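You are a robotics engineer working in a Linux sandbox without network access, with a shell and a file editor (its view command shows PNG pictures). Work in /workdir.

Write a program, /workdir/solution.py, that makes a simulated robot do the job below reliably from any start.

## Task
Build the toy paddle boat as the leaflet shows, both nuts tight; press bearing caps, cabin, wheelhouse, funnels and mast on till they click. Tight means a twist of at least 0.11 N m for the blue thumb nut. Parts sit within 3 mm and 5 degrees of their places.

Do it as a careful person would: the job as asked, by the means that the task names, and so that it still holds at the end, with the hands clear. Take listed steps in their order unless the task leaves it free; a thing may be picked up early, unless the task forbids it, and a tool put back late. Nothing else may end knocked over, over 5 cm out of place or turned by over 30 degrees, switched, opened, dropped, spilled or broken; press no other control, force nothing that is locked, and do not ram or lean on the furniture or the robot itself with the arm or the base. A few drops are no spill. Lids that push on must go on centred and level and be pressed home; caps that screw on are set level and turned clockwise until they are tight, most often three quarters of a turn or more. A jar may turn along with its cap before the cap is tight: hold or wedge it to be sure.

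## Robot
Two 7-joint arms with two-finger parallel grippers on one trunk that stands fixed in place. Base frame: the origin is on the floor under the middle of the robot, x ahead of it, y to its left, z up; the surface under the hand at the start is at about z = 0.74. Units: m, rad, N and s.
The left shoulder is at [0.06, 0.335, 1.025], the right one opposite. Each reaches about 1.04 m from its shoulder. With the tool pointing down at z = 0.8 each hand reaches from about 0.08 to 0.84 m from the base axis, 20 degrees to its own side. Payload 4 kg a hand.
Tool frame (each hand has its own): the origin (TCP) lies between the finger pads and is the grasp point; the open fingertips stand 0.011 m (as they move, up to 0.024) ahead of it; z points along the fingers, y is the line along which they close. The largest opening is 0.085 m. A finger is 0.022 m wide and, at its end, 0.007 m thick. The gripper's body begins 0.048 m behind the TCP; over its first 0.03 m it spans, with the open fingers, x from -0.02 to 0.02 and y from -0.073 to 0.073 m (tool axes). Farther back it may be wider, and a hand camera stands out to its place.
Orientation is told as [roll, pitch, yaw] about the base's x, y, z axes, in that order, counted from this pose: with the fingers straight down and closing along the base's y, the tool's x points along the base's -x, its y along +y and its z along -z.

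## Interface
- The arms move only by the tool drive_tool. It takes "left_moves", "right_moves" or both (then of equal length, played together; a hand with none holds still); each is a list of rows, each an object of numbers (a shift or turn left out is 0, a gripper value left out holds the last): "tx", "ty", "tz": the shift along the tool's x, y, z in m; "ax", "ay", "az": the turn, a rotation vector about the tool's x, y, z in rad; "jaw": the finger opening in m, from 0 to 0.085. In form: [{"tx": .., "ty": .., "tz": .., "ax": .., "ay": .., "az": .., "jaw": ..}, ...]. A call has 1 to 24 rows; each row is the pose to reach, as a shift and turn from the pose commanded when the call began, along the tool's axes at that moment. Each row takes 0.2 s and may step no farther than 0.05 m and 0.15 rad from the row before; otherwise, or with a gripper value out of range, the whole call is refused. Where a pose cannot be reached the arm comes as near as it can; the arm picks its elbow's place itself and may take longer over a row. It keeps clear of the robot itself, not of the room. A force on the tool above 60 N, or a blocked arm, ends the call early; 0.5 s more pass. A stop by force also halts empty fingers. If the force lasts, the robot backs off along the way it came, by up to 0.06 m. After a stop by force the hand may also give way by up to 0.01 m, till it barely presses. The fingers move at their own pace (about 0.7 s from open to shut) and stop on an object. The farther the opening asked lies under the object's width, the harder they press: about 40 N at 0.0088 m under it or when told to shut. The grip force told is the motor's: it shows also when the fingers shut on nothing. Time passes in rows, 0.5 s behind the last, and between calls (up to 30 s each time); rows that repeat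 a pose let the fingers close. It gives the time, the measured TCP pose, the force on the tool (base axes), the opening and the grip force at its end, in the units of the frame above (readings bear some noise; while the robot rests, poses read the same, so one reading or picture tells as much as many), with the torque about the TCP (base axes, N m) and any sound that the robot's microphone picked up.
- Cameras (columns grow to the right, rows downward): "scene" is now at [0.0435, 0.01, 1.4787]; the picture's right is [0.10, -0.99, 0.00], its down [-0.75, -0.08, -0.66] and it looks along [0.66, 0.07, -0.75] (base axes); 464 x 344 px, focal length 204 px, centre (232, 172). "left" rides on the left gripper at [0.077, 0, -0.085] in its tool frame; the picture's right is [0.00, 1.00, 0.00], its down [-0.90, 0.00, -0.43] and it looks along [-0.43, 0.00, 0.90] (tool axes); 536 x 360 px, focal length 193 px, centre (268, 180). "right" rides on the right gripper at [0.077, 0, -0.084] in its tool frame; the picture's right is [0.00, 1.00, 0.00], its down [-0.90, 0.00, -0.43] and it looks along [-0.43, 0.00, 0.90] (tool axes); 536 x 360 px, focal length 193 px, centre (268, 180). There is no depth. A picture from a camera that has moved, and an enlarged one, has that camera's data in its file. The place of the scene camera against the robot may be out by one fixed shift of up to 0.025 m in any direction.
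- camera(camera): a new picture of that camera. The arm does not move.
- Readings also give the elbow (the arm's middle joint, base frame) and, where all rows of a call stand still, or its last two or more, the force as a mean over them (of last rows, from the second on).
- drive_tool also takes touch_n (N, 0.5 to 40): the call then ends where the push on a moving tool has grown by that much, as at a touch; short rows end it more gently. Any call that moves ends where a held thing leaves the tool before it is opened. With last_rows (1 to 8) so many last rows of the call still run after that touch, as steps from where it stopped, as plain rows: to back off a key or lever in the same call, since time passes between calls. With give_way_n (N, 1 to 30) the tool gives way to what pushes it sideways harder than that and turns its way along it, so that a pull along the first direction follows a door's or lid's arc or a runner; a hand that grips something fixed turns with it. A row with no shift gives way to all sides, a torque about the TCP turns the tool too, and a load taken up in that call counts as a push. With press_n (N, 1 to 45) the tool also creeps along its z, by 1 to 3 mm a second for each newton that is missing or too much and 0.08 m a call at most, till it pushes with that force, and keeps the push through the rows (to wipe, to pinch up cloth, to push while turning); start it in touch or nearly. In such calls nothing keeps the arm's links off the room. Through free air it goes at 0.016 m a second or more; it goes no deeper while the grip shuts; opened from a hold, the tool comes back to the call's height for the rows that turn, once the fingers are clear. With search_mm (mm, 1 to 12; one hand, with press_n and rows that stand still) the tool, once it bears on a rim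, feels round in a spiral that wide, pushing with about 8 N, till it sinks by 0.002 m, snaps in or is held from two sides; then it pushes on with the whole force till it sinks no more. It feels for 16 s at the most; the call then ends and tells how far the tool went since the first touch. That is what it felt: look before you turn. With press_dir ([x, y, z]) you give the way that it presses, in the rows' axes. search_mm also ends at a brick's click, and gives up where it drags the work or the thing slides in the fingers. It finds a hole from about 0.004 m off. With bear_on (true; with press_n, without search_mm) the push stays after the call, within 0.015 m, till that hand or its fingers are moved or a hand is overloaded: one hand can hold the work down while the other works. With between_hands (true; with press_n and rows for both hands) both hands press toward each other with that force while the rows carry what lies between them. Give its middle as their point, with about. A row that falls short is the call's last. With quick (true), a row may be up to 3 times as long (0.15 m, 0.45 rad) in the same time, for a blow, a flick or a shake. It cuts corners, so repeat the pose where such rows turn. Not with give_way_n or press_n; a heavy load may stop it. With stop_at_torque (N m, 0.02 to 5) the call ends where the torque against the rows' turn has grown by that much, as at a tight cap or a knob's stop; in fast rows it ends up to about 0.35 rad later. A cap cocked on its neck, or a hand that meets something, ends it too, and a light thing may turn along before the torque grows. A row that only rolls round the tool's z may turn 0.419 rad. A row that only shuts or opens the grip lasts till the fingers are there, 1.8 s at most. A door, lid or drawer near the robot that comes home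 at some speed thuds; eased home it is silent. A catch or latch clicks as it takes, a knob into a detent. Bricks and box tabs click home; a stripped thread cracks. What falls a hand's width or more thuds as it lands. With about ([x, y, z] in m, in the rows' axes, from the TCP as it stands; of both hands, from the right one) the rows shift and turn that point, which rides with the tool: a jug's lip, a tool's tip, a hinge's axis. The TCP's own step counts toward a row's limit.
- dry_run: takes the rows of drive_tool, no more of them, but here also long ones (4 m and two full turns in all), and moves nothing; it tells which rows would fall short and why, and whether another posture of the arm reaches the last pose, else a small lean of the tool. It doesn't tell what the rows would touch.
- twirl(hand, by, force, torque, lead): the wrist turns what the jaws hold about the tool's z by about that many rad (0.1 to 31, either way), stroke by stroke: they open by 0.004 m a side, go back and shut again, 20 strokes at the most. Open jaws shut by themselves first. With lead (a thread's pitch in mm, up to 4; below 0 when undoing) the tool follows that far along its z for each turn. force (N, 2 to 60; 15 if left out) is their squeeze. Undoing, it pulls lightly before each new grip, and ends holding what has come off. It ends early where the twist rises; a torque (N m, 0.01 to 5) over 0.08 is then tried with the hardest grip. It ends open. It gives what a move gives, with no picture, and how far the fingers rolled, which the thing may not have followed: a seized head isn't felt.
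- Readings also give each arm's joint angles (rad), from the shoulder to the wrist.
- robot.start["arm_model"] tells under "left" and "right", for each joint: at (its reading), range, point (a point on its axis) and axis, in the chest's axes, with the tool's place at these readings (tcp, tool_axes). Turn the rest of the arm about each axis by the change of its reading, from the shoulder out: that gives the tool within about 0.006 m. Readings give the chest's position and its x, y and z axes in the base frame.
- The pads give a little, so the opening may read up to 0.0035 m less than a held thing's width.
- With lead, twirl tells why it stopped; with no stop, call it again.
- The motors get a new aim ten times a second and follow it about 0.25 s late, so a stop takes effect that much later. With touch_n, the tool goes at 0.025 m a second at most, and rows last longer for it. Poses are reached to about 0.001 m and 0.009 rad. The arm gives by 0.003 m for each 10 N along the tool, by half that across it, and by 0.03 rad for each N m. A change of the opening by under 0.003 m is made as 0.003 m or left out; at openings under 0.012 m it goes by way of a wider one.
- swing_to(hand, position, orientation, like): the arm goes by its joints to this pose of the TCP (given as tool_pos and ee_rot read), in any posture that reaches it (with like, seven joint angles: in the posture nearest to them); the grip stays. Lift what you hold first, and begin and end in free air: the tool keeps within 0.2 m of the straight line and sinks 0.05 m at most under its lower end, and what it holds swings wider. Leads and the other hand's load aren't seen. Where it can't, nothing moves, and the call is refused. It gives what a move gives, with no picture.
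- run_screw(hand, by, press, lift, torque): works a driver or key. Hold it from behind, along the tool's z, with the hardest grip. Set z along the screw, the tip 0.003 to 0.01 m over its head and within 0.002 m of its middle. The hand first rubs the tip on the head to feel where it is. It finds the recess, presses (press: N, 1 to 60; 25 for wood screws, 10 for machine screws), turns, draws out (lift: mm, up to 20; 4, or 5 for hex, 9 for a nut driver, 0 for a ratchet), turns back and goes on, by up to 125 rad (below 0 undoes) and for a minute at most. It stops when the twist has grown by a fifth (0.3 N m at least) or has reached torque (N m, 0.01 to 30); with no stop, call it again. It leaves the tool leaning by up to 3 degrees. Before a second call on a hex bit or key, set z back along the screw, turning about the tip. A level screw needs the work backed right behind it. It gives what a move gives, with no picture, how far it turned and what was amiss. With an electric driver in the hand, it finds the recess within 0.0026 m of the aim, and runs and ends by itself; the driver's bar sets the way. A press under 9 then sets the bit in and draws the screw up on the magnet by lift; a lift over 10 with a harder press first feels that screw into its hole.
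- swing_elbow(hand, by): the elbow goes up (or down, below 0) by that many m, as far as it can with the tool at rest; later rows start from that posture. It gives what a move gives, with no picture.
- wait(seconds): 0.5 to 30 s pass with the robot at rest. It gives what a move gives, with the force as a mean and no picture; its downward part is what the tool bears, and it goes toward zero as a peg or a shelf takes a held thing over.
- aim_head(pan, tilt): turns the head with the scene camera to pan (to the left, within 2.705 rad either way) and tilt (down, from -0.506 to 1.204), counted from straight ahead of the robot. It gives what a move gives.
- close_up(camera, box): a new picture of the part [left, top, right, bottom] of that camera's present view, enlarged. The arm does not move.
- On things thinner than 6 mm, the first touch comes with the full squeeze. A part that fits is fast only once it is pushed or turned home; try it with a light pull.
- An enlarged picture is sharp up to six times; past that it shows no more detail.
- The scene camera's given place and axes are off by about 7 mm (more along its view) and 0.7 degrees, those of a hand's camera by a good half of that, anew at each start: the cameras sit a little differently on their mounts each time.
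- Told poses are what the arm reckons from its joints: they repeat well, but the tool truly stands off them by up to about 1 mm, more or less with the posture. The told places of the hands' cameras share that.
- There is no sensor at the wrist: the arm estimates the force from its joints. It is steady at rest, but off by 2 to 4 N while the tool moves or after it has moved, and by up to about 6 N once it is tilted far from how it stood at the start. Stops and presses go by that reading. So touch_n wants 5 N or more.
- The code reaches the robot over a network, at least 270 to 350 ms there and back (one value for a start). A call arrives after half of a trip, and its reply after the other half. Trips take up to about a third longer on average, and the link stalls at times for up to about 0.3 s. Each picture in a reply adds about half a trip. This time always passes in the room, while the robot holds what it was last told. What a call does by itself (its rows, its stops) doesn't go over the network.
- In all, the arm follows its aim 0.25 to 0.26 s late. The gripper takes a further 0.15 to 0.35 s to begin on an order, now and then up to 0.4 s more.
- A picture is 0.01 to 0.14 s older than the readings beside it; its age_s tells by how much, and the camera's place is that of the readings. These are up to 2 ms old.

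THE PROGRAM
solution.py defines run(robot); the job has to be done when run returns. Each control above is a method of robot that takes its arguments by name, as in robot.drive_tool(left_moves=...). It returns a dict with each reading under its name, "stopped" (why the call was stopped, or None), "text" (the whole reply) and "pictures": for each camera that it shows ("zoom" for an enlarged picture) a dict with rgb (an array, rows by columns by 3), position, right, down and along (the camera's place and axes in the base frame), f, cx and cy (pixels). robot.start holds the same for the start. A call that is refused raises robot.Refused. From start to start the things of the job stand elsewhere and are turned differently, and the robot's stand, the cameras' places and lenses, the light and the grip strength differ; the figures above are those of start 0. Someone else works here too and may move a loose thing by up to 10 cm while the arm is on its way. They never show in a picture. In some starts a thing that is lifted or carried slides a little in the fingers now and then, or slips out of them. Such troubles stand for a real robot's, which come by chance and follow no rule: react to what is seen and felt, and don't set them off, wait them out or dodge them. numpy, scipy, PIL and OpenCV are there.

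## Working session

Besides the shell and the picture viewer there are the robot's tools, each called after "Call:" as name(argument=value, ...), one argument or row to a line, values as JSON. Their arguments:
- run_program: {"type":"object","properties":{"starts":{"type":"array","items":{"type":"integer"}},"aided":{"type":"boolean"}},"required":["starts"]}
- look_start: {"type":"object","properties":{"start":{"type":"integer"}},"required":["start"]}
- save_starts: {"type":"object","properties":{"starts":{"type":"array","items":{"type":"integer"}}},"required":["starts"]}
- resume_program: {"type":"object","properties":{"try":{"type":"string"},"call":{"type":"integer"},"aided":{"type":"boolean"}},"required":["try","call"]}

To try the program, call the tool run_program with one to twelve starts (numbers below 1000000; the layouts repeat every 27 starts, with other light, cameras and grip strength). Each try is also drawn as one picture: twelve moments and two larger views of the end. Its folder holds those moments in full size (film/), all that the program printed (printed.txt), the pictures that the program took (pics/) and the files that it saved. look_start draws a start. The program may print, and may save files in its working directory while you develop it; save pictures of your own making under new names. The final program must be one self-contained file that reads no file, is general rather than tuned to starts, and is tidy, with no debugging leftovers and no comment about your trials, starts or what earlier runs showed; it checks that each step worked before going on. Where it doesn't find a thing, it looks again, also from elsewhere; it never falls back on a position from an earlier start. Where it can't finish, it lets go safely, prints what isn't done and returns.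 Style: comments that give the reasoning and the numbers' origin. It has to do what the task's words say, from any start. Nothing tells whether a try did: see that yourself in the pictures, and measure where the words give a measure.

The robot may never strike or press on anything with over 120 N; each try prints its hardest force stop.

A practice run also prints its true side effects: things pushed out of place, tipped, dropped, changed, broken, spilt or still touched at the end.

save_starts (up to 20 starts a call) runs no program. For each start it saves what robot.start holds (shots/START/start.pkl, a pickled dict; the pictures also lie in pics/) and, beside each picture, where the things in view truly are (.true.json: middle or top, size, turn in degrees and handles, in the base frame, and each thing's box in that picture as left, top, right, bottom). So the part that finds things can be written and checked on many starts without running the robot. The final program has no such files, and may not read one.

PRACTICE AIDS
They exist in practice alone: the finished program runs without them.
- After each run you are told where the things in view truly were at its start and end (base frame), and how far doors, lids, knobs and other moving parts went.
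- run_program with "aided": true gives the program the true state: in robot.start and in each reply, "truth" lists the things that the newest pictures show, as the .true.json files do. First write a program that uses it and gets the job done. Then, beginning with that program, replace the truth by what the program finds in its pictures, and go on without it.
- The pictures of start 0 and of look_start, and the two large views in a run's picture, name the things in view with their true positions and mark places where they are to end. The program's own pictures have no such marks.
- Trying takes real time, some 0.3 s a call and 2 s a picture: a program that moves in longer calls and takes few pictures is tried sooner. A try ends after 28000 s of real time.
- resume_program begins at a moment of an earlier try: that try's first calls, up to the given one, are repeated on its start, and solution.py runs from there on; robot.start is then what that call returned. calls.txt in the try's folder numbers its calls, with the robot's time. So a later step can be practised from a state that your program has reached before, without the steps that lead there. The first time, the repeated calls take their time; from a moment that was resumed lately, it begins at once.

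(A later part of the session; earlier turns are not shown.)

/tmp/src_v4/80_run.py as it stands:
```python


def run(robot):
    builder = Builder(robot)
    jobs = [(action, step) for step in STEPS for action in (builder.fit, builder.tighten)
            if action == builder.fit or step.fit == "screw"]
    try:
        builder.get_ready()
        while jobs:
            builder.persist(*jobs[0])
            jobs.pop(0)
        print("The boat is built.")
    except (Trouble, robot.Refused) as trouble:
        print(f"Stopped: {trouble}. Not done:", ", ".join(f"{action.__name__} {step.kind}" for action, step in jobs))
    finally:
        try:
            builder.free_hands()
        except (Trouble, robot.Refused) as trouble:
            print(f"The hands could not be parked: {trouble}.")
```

```bash
cd /workdir; cat src/45_stray.py src/50_hand.py
```

```text
# ---------------------------------------------------------------- finding a part that has fallen

def oddness(picture, kind, things, hiders):
    """How much each pixel looks like a piece of this kind that no known thing accounts for."""
    bare, seen = 255, picture.paints
    expected = np.full(seen.shape, bare, np.uint8)
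    points = np.vstack([apply(t.T, t.shape.skin[:, :3]) for t in things] + [picture.eye - UP])
    paints = np.concatenate([t.shape.skin[:, 6] for t in things] + [[bare]])
    pixels, scale = np.rint(picture.project(points)).astype(int), picture.f / (picture.eye[2] - TABLE_Z - 30)
    for k in np.argsort(-norm(points[:-1] - picture.eye)):      # far to near, so that the near covers the far
        cv2.circle(expected, pixels[k].tolist(), int(2.3 * scale + 1), int(paints[k]), -1)

    def near(mask):
        return cv2.dilate(mask.astype(np.uint8), np.ones((int(5 * scale) | 1,) * 2, np.uint8)) > 0

    if kind == "weight":    # no paint of its own: edges on the bare table, or a hole in the hull's red
        step = np.sqrt(picture.slopes(max(0.7 * scale, 0.8))[..., ::2].sum(2))
        odd = (step > 25) & ~near(expected != bare) | (seen != RED) & ~near(expected != RED)
    else:
        odd = np.zeros(seen.shape, bool)
        # Glare passes for white and shade for black, so these count only where there is no other paint.
        for paint in set(SHAPES[kind].skin[:, 6]) - {ANY, WHITE, BLACK} or [KINDS[kind].paint]:
            odd |= (seen == paint) & ~near(np.isin(expected, (paint, STEEL, ANY)))
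    coarse = np.stack(np.meshgrid(*(np.arange(2, n, 4) for n in picture.size)), -1)
    ground = picture.on_level(coarse.reshape(-1, 2), TABLE_Z)
    blind = ((ground[:, :2] < WORK_AREA[0] + 4) | (ground[:, :2] > WORK_AREA[1])).any(1)
    for hider in hiders:
        blind |= hider.hides(ground, picture.eye, margin=3.0)
    odd &= cv2.resize(blind.reshape(coarse.shape[:2]).astype(np.uint8), picture.size) == 0
    return cv2.GaussianBlur(odd.astype(np.float32), (0, 0), 0.2 * np.ptp(SHAPES[kind].cloud, axis=0).mean() * scale)


def odd_places(views):
    """Places worth a close look, likeliest first, from (picture, oddness) pairs."""
    peaks = []
    for picture, heat in views:
        v, u = np.nonzero((heat > 0.1) & (heat == cv2.dilate(heat, np.ones((15, 15), np.uint8))))
        peaks += zip(heat[v, u], picture.on_level(np.column_stack([u, v]), TABLE_Z + 20))
    places = []
    for _, place in sorted(peaks, key=lambda peak: -peak[0]):
        if all(norm(place - other) > 40 for other in places):
            places.append(place)
    return places


def odd_middle(views, place):
    """The point near a place, on the table or on the boat, where the views' odd patches cross."""
    points = place + grid((54, 3), (54, 3), (54, 3)) + (0, 0, 38)
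    votes = sum(np.sqrt(cv2.remap(heat, picture.project(points).astype(np.float32).reshape(37, -1, 2), None,
                                  cv2.INTER_LINEAR)).ravel() for picture, heat in views)
    return points[votes > 0.97 * votes.max()].mean(0) if votes.max() > 0 else place


def attitudes(period, step):
    """Turns that cover every way a part can lie, about step (rad) apart."""
    turns = []
    for lean in np.linspace(0, np.pi, 2 * round(np.pi / 2 / step) + 1):
        for heading in np.linspace(0, 2 * np.pi, max(1, round(2 * np.pi * np.sin(lean) / step)), False):
            for spin in np.linspace(0, period, 2 * round(period / step / 2), False) if period else [0]:
                turns.append(flat(yaw=heading) @ pose(turn=(0, lean, 0)) @ flat(yaw=spin))
    return turns


def evidence(shape, T, views):
    """What the pictures' edges say for a pose: each edge point that shows counts for or against it.

    A sum, not a mean, so that holes and seams tell one face of a part from another.
    """
    total = 0.0
    for picture, blockers in views:
        _, pixels, normals = picture.edges(shape, T, blockers)
        if len(pixels):
            strength, offsets = picture.profiles(pixels, normals, 4)
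            faint = (strength * (np.abs(offsets) < 1.6)).max(1)
            total += (faint / (faint + 3) - 0.4).sum()
    return total


def sight(kind, middle, views):
    """The part that lies any way round at about this point, from (picture, blockers) views."""
    shape, period = MARKED_CAP if kind == "cap" else SHAPES[kind], KINDS[kind].period
    coarse = max(2.5, norm(shape.cloud - shape.middle).max() / 10)
    nudges = [pose(turn=turn) for turn in grid((0.14, 0.13), (0.14, 0.13), (0.14 * bool(period), 0.13))]

    def rank(T, turns, reach, step):
        """T turned about the part's middle in these ways and shifted to suit the edges, best first."""
        ranked = []
        for R in turns:
            P, shifts = T @ pose(shape.middle) @ R @ pose(-shape.middle), grid(*[(reach, step)] * 3)
            sunk = TABLE_Z - apply(P, shape.cloud)[:, 2].min()
            shifts[:, 2] += max(0, sunk)
            shifts = shifts[shifts[:, 2] > sunk - 1 - step]
            scores = sum(edge_match(shape, P, shifts, picture, [], step) for picture, _ in views)
            ranked.append((scores.max(), shifted(P, shifts[scores.argmax()])))
        return [P for _, P in sorted(ranked, key=lambda r: -r[0])]

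    def polish(T, rough=True):
        if rough:
            T = rank(T, nudges, coarse * (1 if period else 2), coarse / 2.5)[0]
        for capture in (coarse / 1.5, 0.6) if rough else (0.6,):
            guess = Guess(T, [3, 3, 3, 0.15, 0.15, 0.15 if period else 1e-4], T[:3, :3])
            T = guess.moved(align([(shape, *view) for view in views], guess, T, capture)[0])
        scores = [likeness(shape, None, T, *view) for view in views]
        thing = Thing(kind, SHAPES[kind], T, np.mean([s for s in scores if s is not None] or [0]))
        note("   pose", thing.score, evidence(shape, T, views), np.degrees(np.arccos(T[2, 2])), apply(T, shape.middle))
        return np.sqrt(thing.score) * evidence(shape, T, views), thing

    poses = rank(pose(middle - shape.middle - 4 * UP), attitudes(period, 0.39 if period else 0.26), 4 * coarse, coarse)
    best = max(map(polish, poses[:12 if period else 30]), key=lambda b: b[0])
    # Boxes and drums have nearly the same outline after a quarter or a half turn.
    for reach, most in ((3 * coarse, 12), (0, 6)):
        poses = rank(best[1].T, attitudes(period, np.pi / 2), reach, coarse / 2.5)
        best = max([best] + [polish(T, reach > 0) for T in poses[:most]], key=lambda b: b[0])
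    thing = best[1]
    gap = thing.points[:, 2].min() - TABLE_Z
    if gap < 2.6:       # heights are good to some 2 mm here; the hull's floor is at 4
        thing.T = shifted(thing.T, -gap * UP)
    return thing


def upright(kind, up):
    """Whether a part stands as it did in the kit when this direction of its own points up."""
    if kind == "wheel":
        return abs(up[1]) < 0.2
    return (abs(up[2]) if kind in ("weight", "float", "ring") else up[2]) > 0.98


def standing(thing):
    """The thing in a level pose, if it stands upright on the table; else None."""
    if not upright(thing.kind, thing.T[2, :3]) or thing.points[:, 2].min() > TABLE_Z + 1:
        return None
    level = flat(yaw=np.arctan2(-thing.T[0, 1], thing.T[1, 1]))
    at = apply(thing.T, thing.shape.middle) - apply(level, thing.shape.middle)
    return Thing(thing.kind, thing.shape, shifted(level, (at[0], at[1], TABLE_Z)), thing.score)


# ---------------------------------------------------------------- hands

class Trouble(Exception):
    """A step did not work out."""


def tool_pose(at, yaw, tilt=0.0):
    """A tool pointing down with its camera towards yaw; tilt swings the fingers that way too."""
    return flat(*at, yaw) @ pose(turn=(0, -tilt, 0)) @ pose(turn=(np.pi, 0, 0))


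class Hand:
    """One arm with its gripper and camera. Every move starts from the measured pose."""
    LEAN = 0.15

    def __init__(self, robot, side):
        self.robot, self.side = robot, side
        self.sign = 1 if side == "left" else -1
        model = robot.start["arm_model"][side]
        joints = np.array(model["point"]) * 1000 + np.array(robot.start["chest position"]) * 1000
        self.shoulder = joints[1]
        self.upper_arm, self.forearm = norm(joints[3] - joints[1]), norm(joints[5] - joints[3])
        self.wrist_back = 1000 * norm(np.subtract(model["point"][5], model["tcp"]))
        self.roll_sign = np.sign(np.dot(model["axis"][6], np.array(model["tool_axes"])[:, 2]))
        self.sound = ""             # all that was heard during this hand's moves
        self.read(robot.start)
        told = robot.start["pictures"][side]
        camera = pose(np.array(told["position"]) * 1000)
        camera[:3, :3] = Rotation.from_matrix(np.array([told[k] for k in ("right", "down", "along")]).T).as_matrix()
        self.mount = inv(self.T) @ camera
        self.lens = {k: told[k] for k in ("f", "cx", "cy")}
        self.frame = np.array(told["rgb"].shape[1::-1])
        self.table_tint = None      # the table's colour as this camera sees it
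        self.load = None            # the part in the fingers
        self.home = None            # the tool's pose when it took that part
        self.tried = []             # poses for taking and putting that the present step has used

    def read(self, reply):
        side = self.side
        self.T = pose(np.array(reply[side + "_tool_pos"]) * 1000)
        self.T[:3, :3] = Rotation.from_euler("xyz", reply[side + "_ee_rot"]).as_matrix() @ np.diag([-1, 1, -1])
        self.aim = self.T
        self.width = reply[side + "_width"] * 1000
        self.squeeze = reply[side + "_grasp_force"]
        self.joints = np.array(reply[side + "_joint angles"])
        self.stopped = reply["stopped"]
        self.sound += str(reply.get("heard", ""))

    @property
    def at(self):
        return self.T[:3, 3]

    @property
    def clicked(self):
        return "snap" in self.sound or "click" in self.sound

    def to_wrist(self, T):
        return T[:3, 3] - self.wrist_back * T[:3, 2] - self.shoulder

    def spare_reach(self, T):
        """How much farther the arm could stretch with the tool at T."""
        return self.upper_arm + self.forearm - norm(self.to_wrist(T))

    def wrist_angles(self, T):
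        """Twist, bend and roll of the last three joints, to some 0.3 rad, with the tool at T and the elbow up."""
        way = self.to_wrist(T)
        cosine = (way @ way + self.forearm ** 2 - self.upper_arm ** 2) / (2 * norm(way) * self.forearm)
        pitch = np.arccos(way[2] / norm(way)) + np.arccos(np.clip(cosine, -1, 1))
        out = unit(way * (1, 1, 0))
        along, over = np.sin(pitch) * out + np.cos(pitch) * UP, np.cos(pitch) * out - np.sin(pitch) * UP
        R = np.array([over, (-out[1], out[0], 0), along]) @ T[:3, :3]
        return np.arctan2(R[1, 2], R[0, 2]), np.arccos(np.clip(R[2, 2], -1, 1)), np.arctan2(-R[2, 1], R[2, 0])

    def manages(self, T):
        """Whether T keeps the joints off their stops and the wrist off its straight pose, where it turns over."""
        twist, bend, roll = self.wrist_angles(T)
        return 0 < self.spare_reach(T) < 400 and abs(twist) < 1.7 and 0.2 < bend < 1.95 and abs(roll) < 2.7

    def within_reach(self, T):
        """T, drawn back level towards the shoulder as far as the arm needs."""
        back = unit((self.shoulder - T[:3, 3]) * (1, 1, 0))
        return next((P for P in (shifted(T, d * back) for d in range(0, 200, 3)) if self.spare_reach(P) > 6), T)

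    def outward(self, T):
        """The heading from the shoulder to T: with the camera that way the last joint is mid-range."""
        return np.arctan2(*(T[:3, 3] - self.shoulder)[1::-1])

    def drive(self, poses, jaw=None, **options):
        """One drive_tool call through these poses."""
        rows = []
        for T in poses:
            step = inv(self.aim) @ T
            values = np.r_[step[:3, 3] / 1000, turn_of(step)]
            rows.append(dict(zip(("tx", "ty", "tz", "ax", "ay", "az"), values.tolist())))
            if jaw is not None:
                rows[-1]["jaw"] = float(np.clip(jaw, 0, 85)) / 1000
        self.read(self.robot.drive_tool(**{self.side + "_moves": rows}, **options))
        # Rows count from the commanded pose, which isn't told. The tool lands within some 0.4 mm
        # of it, so after a plain move the last row tells more about it than the reading does.
        miss = inv(poses[-1]) @ self.T
        if not self.stopped and "press_n" not in options and norm(miss[:3, 3]) < 1.8 and norm(turn_of(miss)) < 0.012:
            self.aim = poses[-1] @ pose(0.4 * miss[:3, 3], 0.4 * turn_of(miss))

    def line(self, T, step, start=None):
        """Poses along the straight way to T, step (mm) and at most 0.14 rad apart.

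        The wrist rolls whichever way round keeps its last joint off the stop.
        """
        start = self.aim if start is None else start
        way = inv(start) @ T
        quat = Rotation.from_matrix(way[:3, :3]).as_quat()
        roll = wrap(2 * np.arctan2(quat[2], quat[3]))
        lean = turn_of(way @ pose(turn=(0, 0, -roll)))
        if abs(self.roll_sign * self.joints[6] + roll - self.wrist_angles(T)[2]) > np.pi and abs(roll) > 0.5:
            roll -= 2 * np.pi * np.sign(roll)
        count = int(np.ceil(max(norm(way[:3, 3]) / step, np.hypot(roll, norm(lean)) / 0.14, 1)))
        return [start @ pose(way[:3, 3] * s, lean * s) @ pose(turn=(0, 0, roll * s))
                for s in np.arange(1, count + 1) / count]

    def move(self, T, jaw=None, step=40.0, **options):
        """Go straight to T; raises Trouble if the tool does not get there."""
        for _ in range(8):
            poses = self.line(T, step)
            self.drive(poses[:20] + [T] * (len(poses) <= 20), jaw, **options)
            if self.stopped:
                raise Trouble(f"the {self.side} hand was stopped: {self.stopped}")
            if norm(self.at - T[:3, 3]) < 2.5 and norm(turn_of(inv(self.T) @ T)) < 0.02:
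                return
        raise Trouble(f"the {self.side} hand can't reach {np.round(T[:3, 3])}")

    def swing(self, T):
        """Go to T by the joints, into the plain posture with the elbow up."""
        angles = Rotation.from_matrix(T[:3, :3] @ np.diag([-1, 1, -1])).as_euler("xyz")
        self.read(self.robot.swing_to(hand=self.side, position=(T[:3, 3] / 1000).tolist(),
                                      orientation=angles.tolist(), like=[0, 0.4, 0, 1.5, 0, 1.1, 0]))

    def rise(self, height):
        self.move(self.within_reach(shifted(self.T, (0, 0, height))))

    def creep(self, T, force, step=1.5):
        """Ease straight to T; True if the tool touched something before it got there."""
        poses = self.line(T, step)
        while poses:
            self.drive(poses[:22] + [T] * (len(poses) <= 22), touch_n=force)
            if self.stopped:
                return True
            poses = poses[22:]
        return False

    def set_jaw(self, width):
        aim = self.aim
        self.drive([aim] * 3, width)
        self.aim = aim

    def press(self, force, rows=6, **options):
        """Push down with this force.

        An outstretched arm that is pushed straight down slides outwards, so the push leans in.
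        """
        way = unit(-UP - self.LEAN * unit((self.at - self.shoulder) * (1, 1, 0)))
        self.drive([self.aim] * rows, press_n=force, press_dir=(way @ self.aim[:3, :3]).tolist(), **options)

    def look(self, points=None, most=6.0):
        """A picture; with points, the largest close-up that holds them all."""
        if points is None:
            data = self.robot.camera(camera=self.side)["pictures"][self.side]
        else:
            q = apply(inv(self.T @ self.mount), points)
            pixels = q[:, :2] / np.maximum(q[:, 2:], 1.0) * self.lens["f"] + [self.lens["cx"], self.lens["cy"]]
            low, high = np.clip(pixels.min(0), 0, self.frame), np.clip(pixels.max(0), 0, self.frame)
            size = self.frame * np.clip(((high - low + 8) / self.frame).max(), 1 / most, 0.98)
            corner = np.clip((low + high - size) / 2, 0, self.frame - size)
            box = np.rint(np.r_[corner, corner + size]).astype(int).tolist()
            data = self.robot.close_up(camera=self.side, box=box)["pictures"]["zoom"]
        return Picture(data, self.T @ self.mount, self.T, self.width, self.table_tint)

    def calibrate(self):
        """Find where the camera really sits by looking at the hand's own finger pads.

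        The told mount is several millimetres off; the pads, wide open and nearly shut, give it
        to about 0.1 mm at the fingertips, which is where it matters.
        """
        pads = pads_shape(self.width)
        wide = self.look(apply(self.T, pads.edges[:, :3]), most=2.0)
        coarse = hunt(pads, [self.T], grid((14, 1.4), (14, 1.4), (14, 1.4)), wide, [], 1.4)
        guess = Guess(self.T, [6, 6, 6, 0.012, 0.012, 0.012])
        step = align([(pads, wide, [])], guess, coarse, capture=1.5)[0]
        self.mount = inv(guess.moved(step)) @ self.T @ self.mount
        pictures = []
        for width, sides in ((85, (-1, 1)), (25, (0,))):
            self.set_jaw(width)
            points = pads_shape(self.width).edges[:, :3]
            for side in sides:
                picture = self.look(apply(self.T, points[points[:, 1] * side >= 0]))
                picture.camera, picture.eye = self.mount, self.mount[:3, 3]     # work in the tool frame
                pictures.append(picture)
        guess = Guess(np.eye(4), [2, 2, 2, 0.012, 0.012, 0.012])
        # The narrow opening may be a step or two of its 0.4 mm reading off what the picture shows.
        fits = [align([(pads_shape(p.width + slack * (p.width < 50)), p, []) for p in pictures], guess, guess.T, 0.8)
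                for slack in (0, -0.4, 0.4, -0.8, 0.8)]
        step, _, support = next((fit for fit in fits if fit[2] > 0.85), max(fits, key=lambda fit: fit[2]))
        self.mount = inv(guess.moved(step)) @ self.mount
        return support
```

```bash
cd /workdir; cat src/60_plan.py src/80_run.py
```

```text
# ---------------------------------------------------------------- choosing a grip

# width: between the pads; turns: headings of the tool against the part (0 and pi close across
# it); point: the point of the part that is held; low: how far over the part's underside the
# fingertips end; ahead: offsets of the pads towards the camera
Grip = namedtuple("Grip", "width turns point low ahead", defaults=[(0.0,)])
ROUND, ACROSS, ALONG = tuple(np.arange(24) * np.pi / 12), (0.0, np.pi), (np.pi / 2, -np.pi / 2)
GRIPS = {
    "hull": [Grip(2.9, ACROSS, (-45, y, 31), 24) for y in (-46.5, 46.5)],       # by a side wall
    "weight": [Grip(24.0, ROUND, (0, 0, 15), 9)],                               # over the 6 mm pocket
    "float": [Grip(35.7, ACROSS, (0, 0, 20), 12), Grip(41.8, ALONG, (0, 0, 21), 15)],
    "wheel": [Grip(48.4, ACROSS, (0, 0, 47), 41)],                              # over the arms' pegs
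    "cap": [Grip(29.8, ALONG, (0, 0, 7), 2.5, (-4.5, 4.5))],                    # off-centre, to miss the wheel
    "deck": [Grip(61.9, ALONG, (BLOCK_X, 0, 9), 4.8), Grip(45.9, ACROSS, (BLOCK_X + 8, 0, 9), 4.8)],
    "nut": [Grip(21.6, ROUND, (0, 0, 9), 4)],
    "purple sailor": [Grip(17.4, ROUND, (0, 0, 8), 3)],
    "green sailor": [Grip(17.4, ROUND, (0, 0, 8), 3)],
    "ring": [Grip(34.0, ROUND, (0, 0, 5), 1.7)],
    "cabin": [Grip(51.9, ACROSS, (0, 0, 22), 12), Grip(67.9, ALONG, (0, 0, 27), 21)],
    "wheelhouse": [Grip(37.9, ACROSS, (0, 0, 26), 17), Grip(31.9, ALONG, (1, 0, 26), 17)],      # by its roof
    "funnel": [Grip(20.8, ROUND, (0, 0, 34), 27)],                              # by its band
    "mast": [Grip(18.2, ROUND, (0, 0, 5), 1.7)],
}
DECKED_HULL_GRIPS = [Grip(45.9, ACROSS, (BLOCK_X, 0, RIM + 9), RIM + 4.8)]      # by the deck's block
TILTS = (0.0, 0.15, 0.3, 0.45, 0.6)
Plan = namedtuple("Plan", "cost hand thing grip opening take put")      # take, put: the tool against the part


def grip_pose(grip, turn, tilt=0.0, ahead=0.0):
    """The tool's pose in the part's frame."""
    # The pad's lowest point is on its 4.8 mm corner, 6.2 mm off its middle line.
    tips = 4.8 + (grip.point[2] - grip.low - 4.8 - 6.2 * abs(np.sin(tilt))) / np.cos(tilt)
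    T = tool_pose(np.add(grip.point, (ahead * np.cos(turn), ahead * np.sin(turn), 0)), turn, tilt)
    return T @ pose((0, 0, tips - tip_ahead(grip.width)))


def clearance(T, width, points, most=10.0):
    """The gap between the hand at T and the nearest of these points."""
    q = apply(inv(T), points)
    boxes = gripper_boxes(width)
    q = q[((q > boxes[:, 0].min(0) - most) & (q < boxes[:, 1].max(0) + most)).all(1)].astype(np.float32)
    for low, high in boxes.astype(np.float32):
        most = norm(np.maximum(np.maximum(low - q, q - high), 0)).min(initial=most)
    return most


def hand_points(T, width):
    """Points all through the hand at T, for the other hand to keep clear of."""
    share = grid((1, 0.5), (1, 0.5), (1, 0.5)) / 2 + 0.5
    return apply(T, np.vstack([low + share * (high - low) for low, high in gripper_boxes(width)]))


def strain(hand, T):
    """How awkward a pose is for an arm; infinite if it is out of its range."""
    spare = min(hand.spare_reach(T), hand.spare_reach(shifted(T, (0, 0, 70))))
    if spare < 8 or not hand.manages(T):
        return np.inf
    # What may have caused a mishap is not worth trying in just the same way.
    repeats = sum(norm(P[:3, 3] - T[:3, 3]) < 15 and norm(turn_of(inv(P) @ T)) < 0.4 for P in hand.tried)
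    return max(0, 60 - spare) / 12 + hand.wrist_angles(T)[2] ** 2 / 2 + 4 * repeats


def stance_cost(hand, T, width, points, leaflet):
    """What speaks against coming straight down to T with the jaws this far open."""
    cost = strain(hand, T)
    if np.isfinite(cost):
        points = points[points[:, 2] > hand_points(T, width)[:, 2].min() - 1.0]
        gap = min(clearance(shifted(T, (0, 0, up)), width, points) for up in (0, 20))
        gap = min([gap] + [clearance(shifted(T, (0, 0, up)), width, leaflet, 20) - 8 for up in (0, 70)])
        cost += np.inf if gap < 1.0 else 12 / gap
    return cost


def plan_move(hands, thing, goal, table, grips=None):
    """The easiest way for one hand to take a thing and set it at the goal pose, or None."""
    others = table.points(but=thing)
    ends = [(T, others[norm(others[:, :2] - T[:2, 3]) < 170]) for T in (thing.T, goal)]
    leaflet, period = table.leaflet.points, KINDS[thing.kind].period
    best = None
    for tilt, hand, (choice, grip) in product(TILTS, hands, enumerate(grips or GRIPS[thing.kind])):
        for ahead, (room, penalty) in product(grip.ahead, ((12, 0), (6, 3))):
            base = 6 * tilt + penalty + 0.5 * choice
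            if best and base >= best.cost:
                continue
            holds = [grip_pose(grip, turn, tilt, ahead) for turn in grip.turns]
            take, put = (np.array([stance_cost(hand, T @ hold, grip.width + extra, points, leaflet) for hold in holds])
                         for (T, points), extra in zip(ends, (room, 5)))
            costs = base + take[:, None] + put
            if period > np.pi:      # only a part that looks the same when turned may be put down turned
                costs[~np.eye(len(holds), dtype=bool)] = np.inf
            i, j = np.unravel_index(costs.argmin(), costs.shape)
            if costs[i, j] < (best.cost if best else np.inf):
                best = Plan(costs[i, j], hand, thing, grip, grip.width + room, holds[i], holds[j])
    return best


# Any way to pinch a part that lies anyhow: the axis along which the jaws close, the width there
# and the point held.
Pinch = namedtuple("Pinch", "axis width point")
PINCHES = {
    "weight": [Pinch(1, 24.0, (0, 0, 10)), Pinch(2, 20.0, (0, 0, 10))],
    "float": [Pinch(axis, width, (0, 0, 14)) for axis, width in enumerate((41.8, 35.7, 27.6))],
    "wheel": [Pinch(1, 48.4, (0, 0, 48))] + [Pinch(0, 53.8, (0, y, 26.6)) for y in (-22, 22)],
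    "cap": [Pinch(axis, width, (0, 0, 6)) for axis, width in enumerate((29.8, 11.8, 11.8))],
    "deck": [Pinch(0, 61.9, (BLOCK_X, 0, 9)), Pinch(1, 45.9, (BLOCK_X, 0, 9))],
    "nut": [Pinch(1, 21.6, (0, 0, 9)), Pinch(2, 18.0, (0, 0, 9))],
    "purple sailor": [Pinch(1, 17.4, (0, 0, 13)), Pinch(2, 35.5, (0, 0, 17.7))],
    "green sailor": [Pinch(1, 17.4, (0, 0, 13)), Pinch(2, 35.5, (0, 0, 17.7))],
    "ring": [Pinch(1, 34.0, (0, 0, 5)), Pinch(2, 9.9, (0, 0, 5))],
    "cabin": [Pinch(0, 67.9, (0, 0, 20)), Pinch(1, 51.9, (0, 0, 20))],
    "wheelhouse": [Pinch(0, 31.9, (1, 0, 24)), Pinch(1, 37.9, (1, 0, 24))],
    "funnel": [Pinch(1, 18.8, (0, 0, 15)), Pinch(1, 20.8, (0, 0, 33)), Pinch(2, 37.9, (0, 0, 19))],
    "mast": [Pinch(1, 7.7, (0, 0, 25.5)), Pinch(1, 18.2, (0, 0, 6))],
}
# Close to the table the camera stops the tool at a tilt of -0.57 and the wrist at 1.25. That
# is just enough to turn a part by a quarter between taking it and setting it down.
STEEP_TILTS = (0.0, 0.3, -0.3, 0.6, -0.45, 1.12, 1.25, -0.55, 1.02)


def spun_level(thing):
    """A round part's pose, spun about its axis so that its x lies level; the wheel's z ends up."""
    shape, up = thing.shape, thing.T[2, :3]
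    if thing.kind == "wheel":
        return thing.T @ pose(shape.middle, (0, np.arctan2(up[0], up[2]), 0)) @ pose(-shape.middle)
    return thing.T if KINDS[thing.kind].period else thing.T @ flat(yaw=np.arctan2(-up[0], up[1]))


def pinch_holds(thing):
    """Each way to hold a part and to rest it after: pinch, tool in the part's frame, side up, tilt then."""
    up, cloud = thing.T[2, :3], thing.shape.cloud
    for pinch in PINCHES[thing.kind]:
        spins = ACROSS if KINDS[thing.kind].period or pinch.axis == 2 else ROUND
        for spin, tilt, (deep, ahead) in product(spins, STEEP_TILTS, ((7, 0), (2, 0), (5, 6), (5, -6))):
            y = np.eye(3)[2] * np.cos(spin) if pinch.axis == 2 else flat(yaw=spin)[:3, pinch.axis]
            if abs(y @ up) > 0.5:
                continue
            z = unit((y @ up) * y - up)
            hold = pose(pinch.point)
            hold[:3, :3] = np.column_stack([np.cross(y, z), y, z])
            hold = hold @ pose(turn=(0, tilt, 0)) @ pose((ahead, 0, deep - tip_ahead(pinch.width)))
            side = np.eye(3)[0 if pinch.axis == 2 else 2]
            for rest in (side, -side, np.cross(y, side), np.cross(side, y)):
                rest_tilt = np.arctan2(hold[:3, 0] @ rest, -hold[:3, 2] @ rest)
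                if not min(STEEP_TILTS) - 0.04 < rest_tilt < max(STEEP_TILTS) + 0.04:
                    continue
                T = hold
                for normal, floor in ((up, TABLE_Z - thing.at[2]), (rest, (cloud @ rest).min())):
                    lack = floor + 1.2 - (hand_points(T, pinch.width) @ normal).min()
                    T = shifted(T, max(lack, 0) * unit(normal - (normal @ y) * y))
                x, _, z = apply(inv(T), pinch.point)
                bite = min(tip_ahead(pinch.width) - z, 11 - abs(x))     # how far the pads cover the point
                if bite > (-2.5 if thing.kind == "cap" else 1.5):       # the cap's flat ends hold at a corner
                    yield pinch, T, rest, rest_tilt, bite


def plan_rescues(hands, thing, table):
    """Plans, best first, to bring a part to a free place and nearer to upright; each with its pose there."""
    thing.T = spun_level(thing)
    shape, leaflet = thing.shape, table.leaflet.points
    others = table.points(but=thing)
    around = np.vstack([others[norm(others - thing.at) < 300], thing.points])
    takes = []
    for pinch, hold, rest, rest_tilt, bite in pinch_holds(thing):
        # Each quarter turn that is still to do costs more than any awkward pose.
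        base = 0 if upright(thing.kind, rest) else 40 if rest[2] > -0.5 else 80
        for hand, (room, penalty) in product(hands, ((12, 0), (6, 3))):
            cost = stance_cost(hand, thing.T @ hold, pinch.width + room, around, leaflet)
            if np.isfinite(cost):
                cost += base + penalty + max(0, 6 - bite) + 2 * abs(rest_tilt) + 3 * norm((thing.T @ hold)[:2, 2])
                takes.append((cost, hand, pinch, room, hold, rest, rest_tilt))
    # Free places near the robot's middle, where both hands reach, but a roll away from the edge.
    radius = norm(shape.cloud - shape.middle).max()
    places = grid((130, 20), (440, 20)) + (WORK_AREA[0, 0] + 185 + radius / 2, 40, 0)
    nearest = cKDTree(np.vstack([others, leaflet])[:, :2]).query
    room = nearest(places[:, :2])[0] - min(radius, 55)
    price = norm(places - (WORK_AREA[0, 0], 0, 0)) / 60 + 150 / np.clip(room, 1, 70)
    order = np.argsort(price)[:80:4]
    for cost, hand, pinch, extra, hold, rest, rest_tilt in sorted(takes, key=lambda take: take[0])[:60:2]:
        best = (np.inf, None)
        for yaw in ROUND:
            R = tool_pose((0, 0, 0), yaw, rest_tilt) @ inv(hold)
            R = shifted(R, (*-apply(R, shape.middle)[:2], TABLE_Z - apply(R, shape.cloud)[:, 2].min()))
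            for k in order:
                T = shifted(R, places[k])
                total = price[k] + strain(hand, T @ hold)
                if not upright(thing.kind, rest):       # it should lie so that the next turn is easy
                    top = np.arctan2(*T[1::-1, 1 if thing.kind == "wheel" else 2])
                    total += min(strain(each, tool_pose(T[:3, 3], top + turn, tilt))
                                 for each in hands for turn, tilt in ((0, -0.45), (np.pi, 1.12)))
                if total < best[0] and nearest(apply(T, shape.cloud[::9])[:, :2])[0].min() > 12:
                    total += stance_cost(hand, T @ hold, pinch.width + 20, others, leaflet)
                    best = min(best, (total, T), key=lambda b: b[0])
        if best[1] is not None:
            yield Plan(cost + best[0], hand, thing, pinch, pinch.width + extra, hold, hold), best[1]


def stud_reach(hands, T):
    """The reach that the left and the right arm have to spare straight over the stud on their side."""
    studs = sorted(apply(T, [(x, 0, 70) for x in STUDS]), key=lambda p: -p[1])
    return np.array([hand.spare_reach(pose(stud, (np.pi, 0, 0))) for hand, stud in zip(hands, studs)])


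def plan_berth(hands, boat, table):
    """Where to slide the boat, along a free way, so that its studs are in easy reach."""
    others = np.vstack([table.points(but=boat)[::7], table.leaflet.points])
    others = others[(norm(others[:, :2] - boat.at[:2]) < 380) & (others[:, 2] < TABLE_Z + 80)]
    low, high = boat.shape.cloud[:, :2].min(0), boat.shape.cloud[:, :2].max(0)

    def gap(T):
        q = apply(inv(T), others)[:, :2]
        return norm(np.maximum(np.maximum(low - q, q - high), 0)).min(initial=40)

    def cost(step):
        short = np.maximum(60 - stud_reach(hands, slid(step)), 0)
        return (short ** 2).sum() / 40 + 0.05 * norm(step[:2]) + 15 * abs(step[2])

    def slid(step):
        return shifted(boat.T, (step[0], step[1], 0)) @ flat(yaw=step[2])

    least, best = min(15, gap(boat.T) - 1), (np.inf, boat.T)
    for price, step in sorted(((cost(s), s) for s in grid((150, 10), (100, 10), (0.46, 0.15))), key=lambda c: c[0]):
        if price > best[0]:
            break
        gaps = [gap(slid(share * step)) for share in np.linspace(0.2, 1, 5)]
        if min(gaps) > least and apply(slid(step), PLAN @ np.eye(2, 3))[:, 0].min() > WORK_AREA[0, 0] + 40:
            best = min(best, (price + 40 - gaps[-1], slid(step)), key=lambda b: b[0])
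    return best[1]


def run(robot):
    builder = Builder(robot)
    jobs = []
    for step in STEPS:
        jobs += [(builder.fit, step)] + [(builder.tighten, step)] * (step.fit == "screw")
    try:
        builder.get_ready()
        while jobs:
            builder.persist(*jobs[0])
            jobs.pop(0)
        print("The boat is built.")
    except (Trouble, robot.Refused) as trouble:
        print(f"Stopped: {trouble}. Not done:", ", ".join(f"{action.__name__} {step.kind}" for action, step in jobs))
    try:
        if builder.table:
            builder.free_hands()
    except (Trouble, robot.Refused) as trouble:
        print(f"The hands could not be parked: {trouble}.")
```

```bash
cd /workdir; sed -n 1,310p src/70_build.py
```

```text
# ---------------------------------------------------------------- building

# The leaflet's steps: the part, the part it goes on, its place in that one's frame, how far it
# slides over its peg or into its pocket, and how it is fastened.
Step = namedtuple("Step", "kind on place travel fit")
STEPS = [
    Step("weight", "hull", flat(4.6, 22, FLOOR), 6, "set"),
    Step("weight", "hull", flat(4.6, -22, FLOOR), 6, "set"),
    Step("float", "hull", flat(-45.5, 0, FLOOR), 7, "set"),
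    Step("wheel", "hull", flat(AXLE_X, 0, 31 - 26.6), 10, "set"),
    Step("cap", "hull", flat(AXLE_X, ARM_Y, 37.8), 5.5, "click"),
    Step("cap", "hull", flat(AXLE_X, -ARM_Y, 37.8), 5.5, "click"),
    Step("deck", "hull", flat(0, 0, RIM), 16, "set"),
    Step("nut", "deck", flat(STUDS[0], 0, DECK_TOP), 12.5, "screw"),
    Step("nut", "deck", flat(STUDS[1], 0, DECK_TOP), 12.5, "screw"),
    Step("purple sailor", "deck", flat(15.5, 31, DECK_TOP), 8, "set"),
    Step("green sailor", "deck", flat(15.5, -31, DECK_TOP), 8, "set"),
    Step("ring", "deck", flat(72.7, 0, DECK_TOP), 11, "set"),
    Step("cabin", "deck", flat(BLOCK_X, 0, DECK_TOP), 10, "click"),
    Step("wheelhouse", "cabin", flat(17, 0, CABIN_TOP), 8, "click"),
    Step("funnel", "cabin", flat(-21.2, 14.1, CABIN_TOP), 9, "click"),
    Step("funnel", "cabin", flat(-21.2, -14.1, CABIN_TOP), 9, "click"),
    Step("mast", "wheelhouse", flat(-3, 0, 27), 8, "click"),
]
REST = {"set": 0.0, "click": 1.5, "screw": 6.0}     # how far over its place a part lies till it is fastened
PITCH = 1.0     # the nuts go down their 6 mm in six turns
TIGHT = 0.2     # N m: the 0.11 asked for, and a margin for the wrist's estimate


class Builder:
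    def __init__(self, robot):
        self.robot = robot
        self.hands = [Hand(robot, "left"), Hand(robot, "right")]
        self.table = None
        self.fitted = [("hull", np.eye(4))]     # kind and place in the boat's frame
        self.thread_left = 0.0                  # how far the latest nut still has to go down

    def other(self, hand):
        return self.hands[hand.sign > 0]

    # ------------------------------------------------------------ looking round

    def get_ready(self):
        """Calibrate both cameras and find the leaflet, the hull and the deck."""
        views = []
        for hand in self.hands:
            told = hand.mount
            for y in (260, 340, 180):       # each gives the fingers another background
                hand.mount = told
                hand.move(tool_pose((700, y * hand.sign, 1030), 0, 0.55), jaw=85)
                if hand.calibrate() > 0.7:
                    break
            else:
                raise Trouble(f"the {hand.side} camera doesn't show its fingers")
            hand.set_jaw(85)
            views.append(hand.look())
        self.table = Table(find_leaflet(views))
        for hand, view in zip(self.hands, views):
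            self.table.update(view, ("hull", "deck"))
            hand.table_tint = view.table_tint
            self.park(hand)
        self.survey()

    def missing(self, kinds):
        return [kind for kind in kinds if len(self.table.of_kind(kind)) < self.table.left[kind]]

    def survey(self, kinds=KINDS):
        """Look the table over, strip by strip, till these kinds have all been found; gives the views."""
        if not self.missing(kinds): return []  # dev
        left, right = self.hands
        views = []
        for hand, y, strips in ((left, 330, (370,)), (left, 120, (130,)), (right, -90, (-280, -60)),
                                (right, -330, (-280, -60)), (left, 400, (130, 480)), (left, 100, (370,))):
            if not self.missing(kinds):
                break
            self.use(hand)
            self.travel(hand, tool_pose((600, y, 1110), 0, 0.28), jaw=85)
            self.table.update(hand.look(), self.missing(("hull", "deck")))
            for strip, x in product(strips, (625, 835)):
                picture = hand.look([(x - 125, strip - 190, TABLE_Z), (x + 125, strip + 190, TABLE_Z)])
                self.table.update(picture)
                views.append((picture, self.hiders(hand, picture) + [self.table.leaflet.body]))
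        note("survey", self.missing(KINDS), " ".join("%s:%.2f(%d,%d)" % (t.kind[:6], t.score, *t.at[:2]) for t in self.table.things))
        return views

    def find(self, kind):
        self.survey(["hull", kind])
        if not self.table.of_kind(kind):
            raise Trouble(f"the {kind} is not to be seen")
        return self.table.of_kind(kind)

    @property
    def boat(self):
        if self.missing(["hull"]):
            raise Trouble("the hull is not to be seen")
        return self.table.of_kind("hull")[0]

    def place_of(self, step):
        """Where a step's part belongs, in the boat's frame."""
        return next(T for kind, T in self.fitted if kind == step.on) @ step.place

    def hiders(self, hand, picture):
        """Both hands and the held part, as things that block a picture."""
        other = self.other(hand)
        more = Shape().add(gripper_shape(other.width), other.T)
        if hand.load:
            more.add(hand.load.shape, hand.T @ hand.load.T, solids_only=True)
        return [picture.hand, more]

    def locate_boat(self, hand):
        """Measure the boat's pose afresh; it shifts a little with every push."""
        boat = self.boat
        picture = hand.look(boat.points)
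        blockers = self.hiders(hand, picture)
        starts = (boat.T, settle(boat.shape, 2 * np.pi, boat.T, picture, blockers, 8))
        seen = max((refine(boat.shape, Guess(T, (2, 2, 0.3, 0.002, 0.002, 0.02)), picture, blockers) for T in starts),
                   key=lambda guess: guess.support)
        note("boat", seen.support, seen.at, yaw_of(seen.T), seen.at - boat.at, turn_of(seen.T)[:2] * 1000)
        trace(picture, boat.shape, seen.T, blockers)
        if seen.support < 0.55:
            raise Trouble("the boat is not where it was")
        boat.T = flat(*seen.at[:2], TABLE_Z, yaw_of(seen.T))

    def locate_fitted(self, hand, picture, kind, place, spread):
        """Fit one of the boat's parts in a picture, starting from its place on the boat."""
        rest = Shape()
        for other, T in self.fitted:
            if other != kind or norm(T[:3, 3] - place[:3, 3]) > 10:
                rest.add(SHAPES[other], self.boat.T @ T, solids_only=True)
        blockers = self.hiders(hand, picture) + [rest]
        guess = Guess(self.boat.T @ place, spread[:5] + (spread[5] if KINDS[kind].period else 1e-4,))
        start = hunt(SHAPES[kind], [guess.T], grid(*((2 * s, 0.7) for s in spread[:3])), picture, blockers, 0.7)
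        seen = refine(SHAPES[kind], guess, picture, blockers, start)
        note("fitted", kind, seen.support, seen.at - guess.at, turn_of(seen.T @ inv(guess.T)) * 1000)
        trace(picture, SHAPES[kind], seen.T, blockers)
        return seen

    # ------------------------------------------------------------ moving

    def park(self, hand):
        T = tool_pose((520, 430 * hand.sign, 1010), 0, 0.1)
        if hand.joints[5] < 0:      # the wrist has turned over; only a swing by the joints brings it back
            hand.move(shifted(hand.T, (min(0, 560 - hand.at[0]), 0, max(0, T[2, 3] - hand.at[2]))))
            hand.swing(T)
        elif hand.at[1] * hand.sign < 420 or hand.at[0] > 540:
            self.travel(hand, T)

    def use(self, hand):
        """Get the other hand out of this one's way."""
        self.park(self.other(hand))

    def travel(self, hand, T, jaw=None):
        """Go up, over whatever stands on the way, and down to T."""
        points, leaflet = self.table.points(), self.table.leaflet.points
        for detour in (False, True):
            # The detour leads upright past the near side, clear of the leaflet and easy on the wrist.
            ends = [hand.T, T]
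            ends[1:1] = [tool_pose((min(P[0, 3], 640), *P[1:3, 3]), yaw_of(P)) for P in ends] * detour
            # How far the hand reaches out sideways and below the TCP: a steep one has its wrist or camera low.
            steep = any(not -0.1 < P[2, 0] < 0.6 or abs(P[2, 1]) > 0.3 for P in ends)
            radius, hang = (330, 70) if steep else (125, 27)
            if hand.load:
                hang = max(hang, *(P[2, 3] - apply(P, hand.load.points)[:, 2].min() for P in ends))
            way = np.vstack([np.linspace(a[:2, 3], b[:2, 3], 20) for a, b in zip(ends, ends[1:])])
            level = points[cKDTree(way).query(points[:, :2])[0] < radius, 2].max(initial=TABLE_Z) + hang + 14
            stops = [hand.within_reach(shifted(P, (0, 0, max(0, level - P[2, 3])))) for P in ends]
            if detour or all(hand.manages(P) and clearance(P, 85, leaflet, 20) > 8
                             for P in hand.line(stops[-1], 30, stops[0])):
                break
        if hand.at[2] < level - 3:
            hand.move(stops[0])
        for P in stops[1:]:
            hand.move(P, jaw)
        if stops[-1][2, 3] > T[2, 3] + 1:
            hand.move(T)

    def over_boat(self, hand, T):
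        """T, raised till the hand and its load clear the boat wherever that stands."""
        lowest = apply(T, hand.load.points)[:, 2].min() if hand.load else T[2, 3] - 27
        return hand.within_reach(shifted(T, (0, 0, max(30, self.boat.points[:, 2].max() + 14 - lowest))))

    def hold_boat(self, hand, spots, busy):
        """Bear down on one of these spots of the boat, well clear of the other hand's poses."""
        points, leaflet = self.table.points(), self.table.leaflet.points
        busy = np.vstack([hand_points(T, 45) for T in busy])

        def cost(T):
            gap = min(clearance(shifted(T, (0, 0, up)), 0, busy, 60) for up in (0, 40, 80))
            return stance_cost(hand, T, 0, points, leaflet) + 4 * norm(T[:2, 2]) + 200 / gap if gap > 12 else np.inf

        T = min((self.boat.T @ grip_pose(Grip(0, None, (x, y, z + 5), z + 3), turn, tilt)
                 for (x, y, z), turn, tilt in product(spots, ROUND, TILTS[::2])), key=cost)
        note("hold", hand.side, cost(T), apply(inv(self.boat.T), T[:3, 3]), "yaw", yaw_of(T), "tilt", norm(T[:2, 2]))
        if not np.isfinite(cost(T)):
            raise Trouble(f"the {hand.side} hand finds no room to hold the boat")
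        self.travel(hand, shifted(T, (0, 0, 60)), jaw=0)
        hand.move(shifted(T, (0, 0, 4)))
        if not hand.creep(shifted(T, (0, 0, -9)), 5) or hand.at[2] > T[2, 3] + 1:
            raise Trouble("the holding hand did not land on the boat")
        hand.press(20, bear_on=True)

    def unhold(self, hand):
        hand.rise(70)
        self.park(hand)

    # ------------------------------------------------------------ taking a part

    def inspect(self, hand, thing):
        """Look round a thing from close by; False if it or a neighbour has been moved."""
        before = [t for t in self.table.things if norm(t.at - thing.at) < 110]
        self.table.update(hand.look(thing.at + grid((110, 110), (110, 110))))
        after = [t for t in self.table.things if norm(t.at - thing.at) < 100]
        if thing not in after or any(all(norm(t.at - b.at) > 5 for b in before) for t in after):
            note("changed", thing.kind, thing in after, [(t.kind, round(float(t.score), 2), t.at[:2].round().tolist()) for t in after if t not in before])
            return False
        picture = hand.look(thing.points)
        blockers = self.table.blockers(picture, thing.at, [t for t in self.table.things if t is not thing])
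        seen = []
        # Front and back of the cabin and the wheelhouse differ only in white pegs on white roofs.
        for turn in (0, np.pi) if thing.kind in ("cabin", "wheelhouse") else (0,):
            T = settle(thing.shape, KINDS[thing.kind].period, thing.T @ flat(yaw=turn), picture, blockers, 4)
            _, pixels, normals = picture.edges(thing.shape, T, blockers)
            strength, offsets = picture.profiles(pixels, normals, 3)
            faint = (strength * (np.abs(offsets) < 1.5)).max(1)
            seen.append(((faint / (faint + 2)).mean(), T))
        note("inspect", thing.kind, [(round(float(s), 3), T[:3, 3] - thing.at, round(float(yaw_of(T)), 2)) for s, T in seen])
        heading, thing.T = yaw_of(thing.T), max(seen, key=lambda s: s[0])[1]
        trace(picture, thing.shape, thing.T, blockers)
        return abs(wrap(yaw_of(thing.T) - heading)) < 0.2

    def grasp(self, plan):
        """From over a thing, come down and close the fingers on it."""
        hand, thing, grip = plan.hand, plan.thing, plan.grip
        T = thing.T @ plan.take
        hand.tried.append(T)
        points = self.table.points()
        top = points[norm(points[:, :2] - T[:2, 3]) < grip.width / 2 + 30, 2].max()
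        hand.move(shifted(T, (0, 0, max(top + 5 - hand_points(T, grip.width)[:, 2].min(), 5))), plan.opening)
        # On top of a part the fingers would stop 8 mm short or more; a later touch is the table's.
        if hand.creep(T, 7, step=4) and hand.at[2] > T[2, 3] + 6:
            raise Trouble(f"the fingers met something on their way down to the {thing.kind}")
        hand.set_jaw(max(grip.width - 11, 0))
        if not -3 < hand.width - grip.width < 2 or hand.squeeze < 8:
            raise Trouble(f"the fingers did not close on the {thing.kind}")

    def lift_off(self, plan):
        """Grasp a part, which from then on goes with the hand."""
        hand, thing = plan.hand, plan.thing
        self.grasp(plan)
        self.table.things.remove(thing)
        held = inv(hand.T) @ thing.T
        held[1, 3] = inv(plan.take)[1, 3]       # the jaws centre it; the table still tells its height
        hand.load, hand.home = Thing(thing.kind, thing.shape, held), hand.T

    def take(self, kind, goal):
        """Pick up a part of this kind so that it can be set at the goal; gives the hand."""
        for _ in range(8):
            things = self.find(kind)
            plans = [plan_move(self.hands, thing, goal(), self.table) for thing in things]
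            plan = min(filter(None, plans), key=lambda p: p.cost, default=None)
            if not plan:
                self.bring_out(things[0])
                continue
            hand, thing = plan.hand, plan.thing
            note("plan", kind, hand.side, plan.cost, plan.grip.width, plan.opening, "tilt", norm(plan.take[:2, 2]), "yaw", yaw_of(thing.T @ plan.take), yaw_of(goal() @ plan.put))
            self.use(hand)
            self.travel(hand, shifted(thing.T @ plan.take, (0, 0, 70)), jaw=max(plan.opening, 60))
            if not self.inspect(hand, thing):
                continue
            self.lift_off(plan)
            hand.tried.append(goal() @ plan.put)
            load, eye = apply(hand.T, hand.load.points), (hand.T @ hand.mount)[:3, 3]
            if np.any([t.body.hides(load[::5], eye) for t in self.table.things], 0).mean() > 0.3:
                hand.move(self.over_boat(hand, hand.T))     # a neighbour hides it down here
            self.measure_load(hand, hand.look(self.near_load(hand)), lifted=False)
            # From here on the part counts as held the way it is to be put down.
            hand.load.T = hand.load.T @ plan.take @ inv(plan.put)
            return hand
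        raise Trouble(f"the {kind} can't be taken")

    def near_load(self, hand, room=7):
        points = apply(hand.T, hand.load.points)
        return np.vstack([points + room, points - room])

    def measure_load(self, hand, picture, lifted):
        """Fit the held part's pose. Till it is lifted, the table keeps it level and tells its height."""
        load = hand.load
        axes = flat(yaw=yaw_of(hand.T))[:3, :3]     # along the heading, the jaws and the vertical
        spin = (0.004 if lifted else 0.015) if KINDS[load.kind].period else 1e-4
        T = hand.T @ load.T
        blockers = self.table.blockers(picture, T[:3, 3], self.table.things)
        spread = (0.2, 0.15, 0.6) if lifted else (1.0, 0.4, 0.15)
        seen = refine(load.shape, Guess(T, spread + (0.004, 0.004, spin), axes), picture, blockers)
        note("load", load.kind, seen.support, (seen.at - T[:3, 3]) @ axes, turn_of(seen.T @ inv(T)) @ axes * 1000, np.sqrt(np.diag(seen.cov))[:3])
        # It may have slid along the pads or swivelled between them, if that fits clearly better.
        pads = hand.T @ pose((0, 0, tip_ahead(hand.width) - 6))
        for swivel in (0, 6) if lifted else (0,):
            if seen.support > 0.7:
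                break
            poses = [pads @ pose(turn=(0, 0.05 * k, 0)) @ inv(pads) @ T for k in range(-swivel, swivel + 1)]
            start = hunt(load.shape, poses, grid((8, 0.8), (0, 1), (8 * lifted, 0.8)) @ axes.T, picture, blockers, 0.8)
            spread = (2, 0.3, 1 if lifted else 0.15, 0.004, 0.05 if swivel else 0.004, spin)
            slid = refine(load.shape, Guess(start, spread, axes), picture, blockers)
            note("slid", load.kind, swivel, slid.support, (slid.at - T[:3, 3]) @ axes, turn_of(slid.T @ inv(T)) @ axes * 1000)
            seen = slid if slid.support > seen.support + 0.15 else seen
        trace(picture, load.shape, seen.T, blockers)
        if seen.support < 0.45:
            raise Trouble(f"the {load.kind} is not in the fingers as it should be")
```

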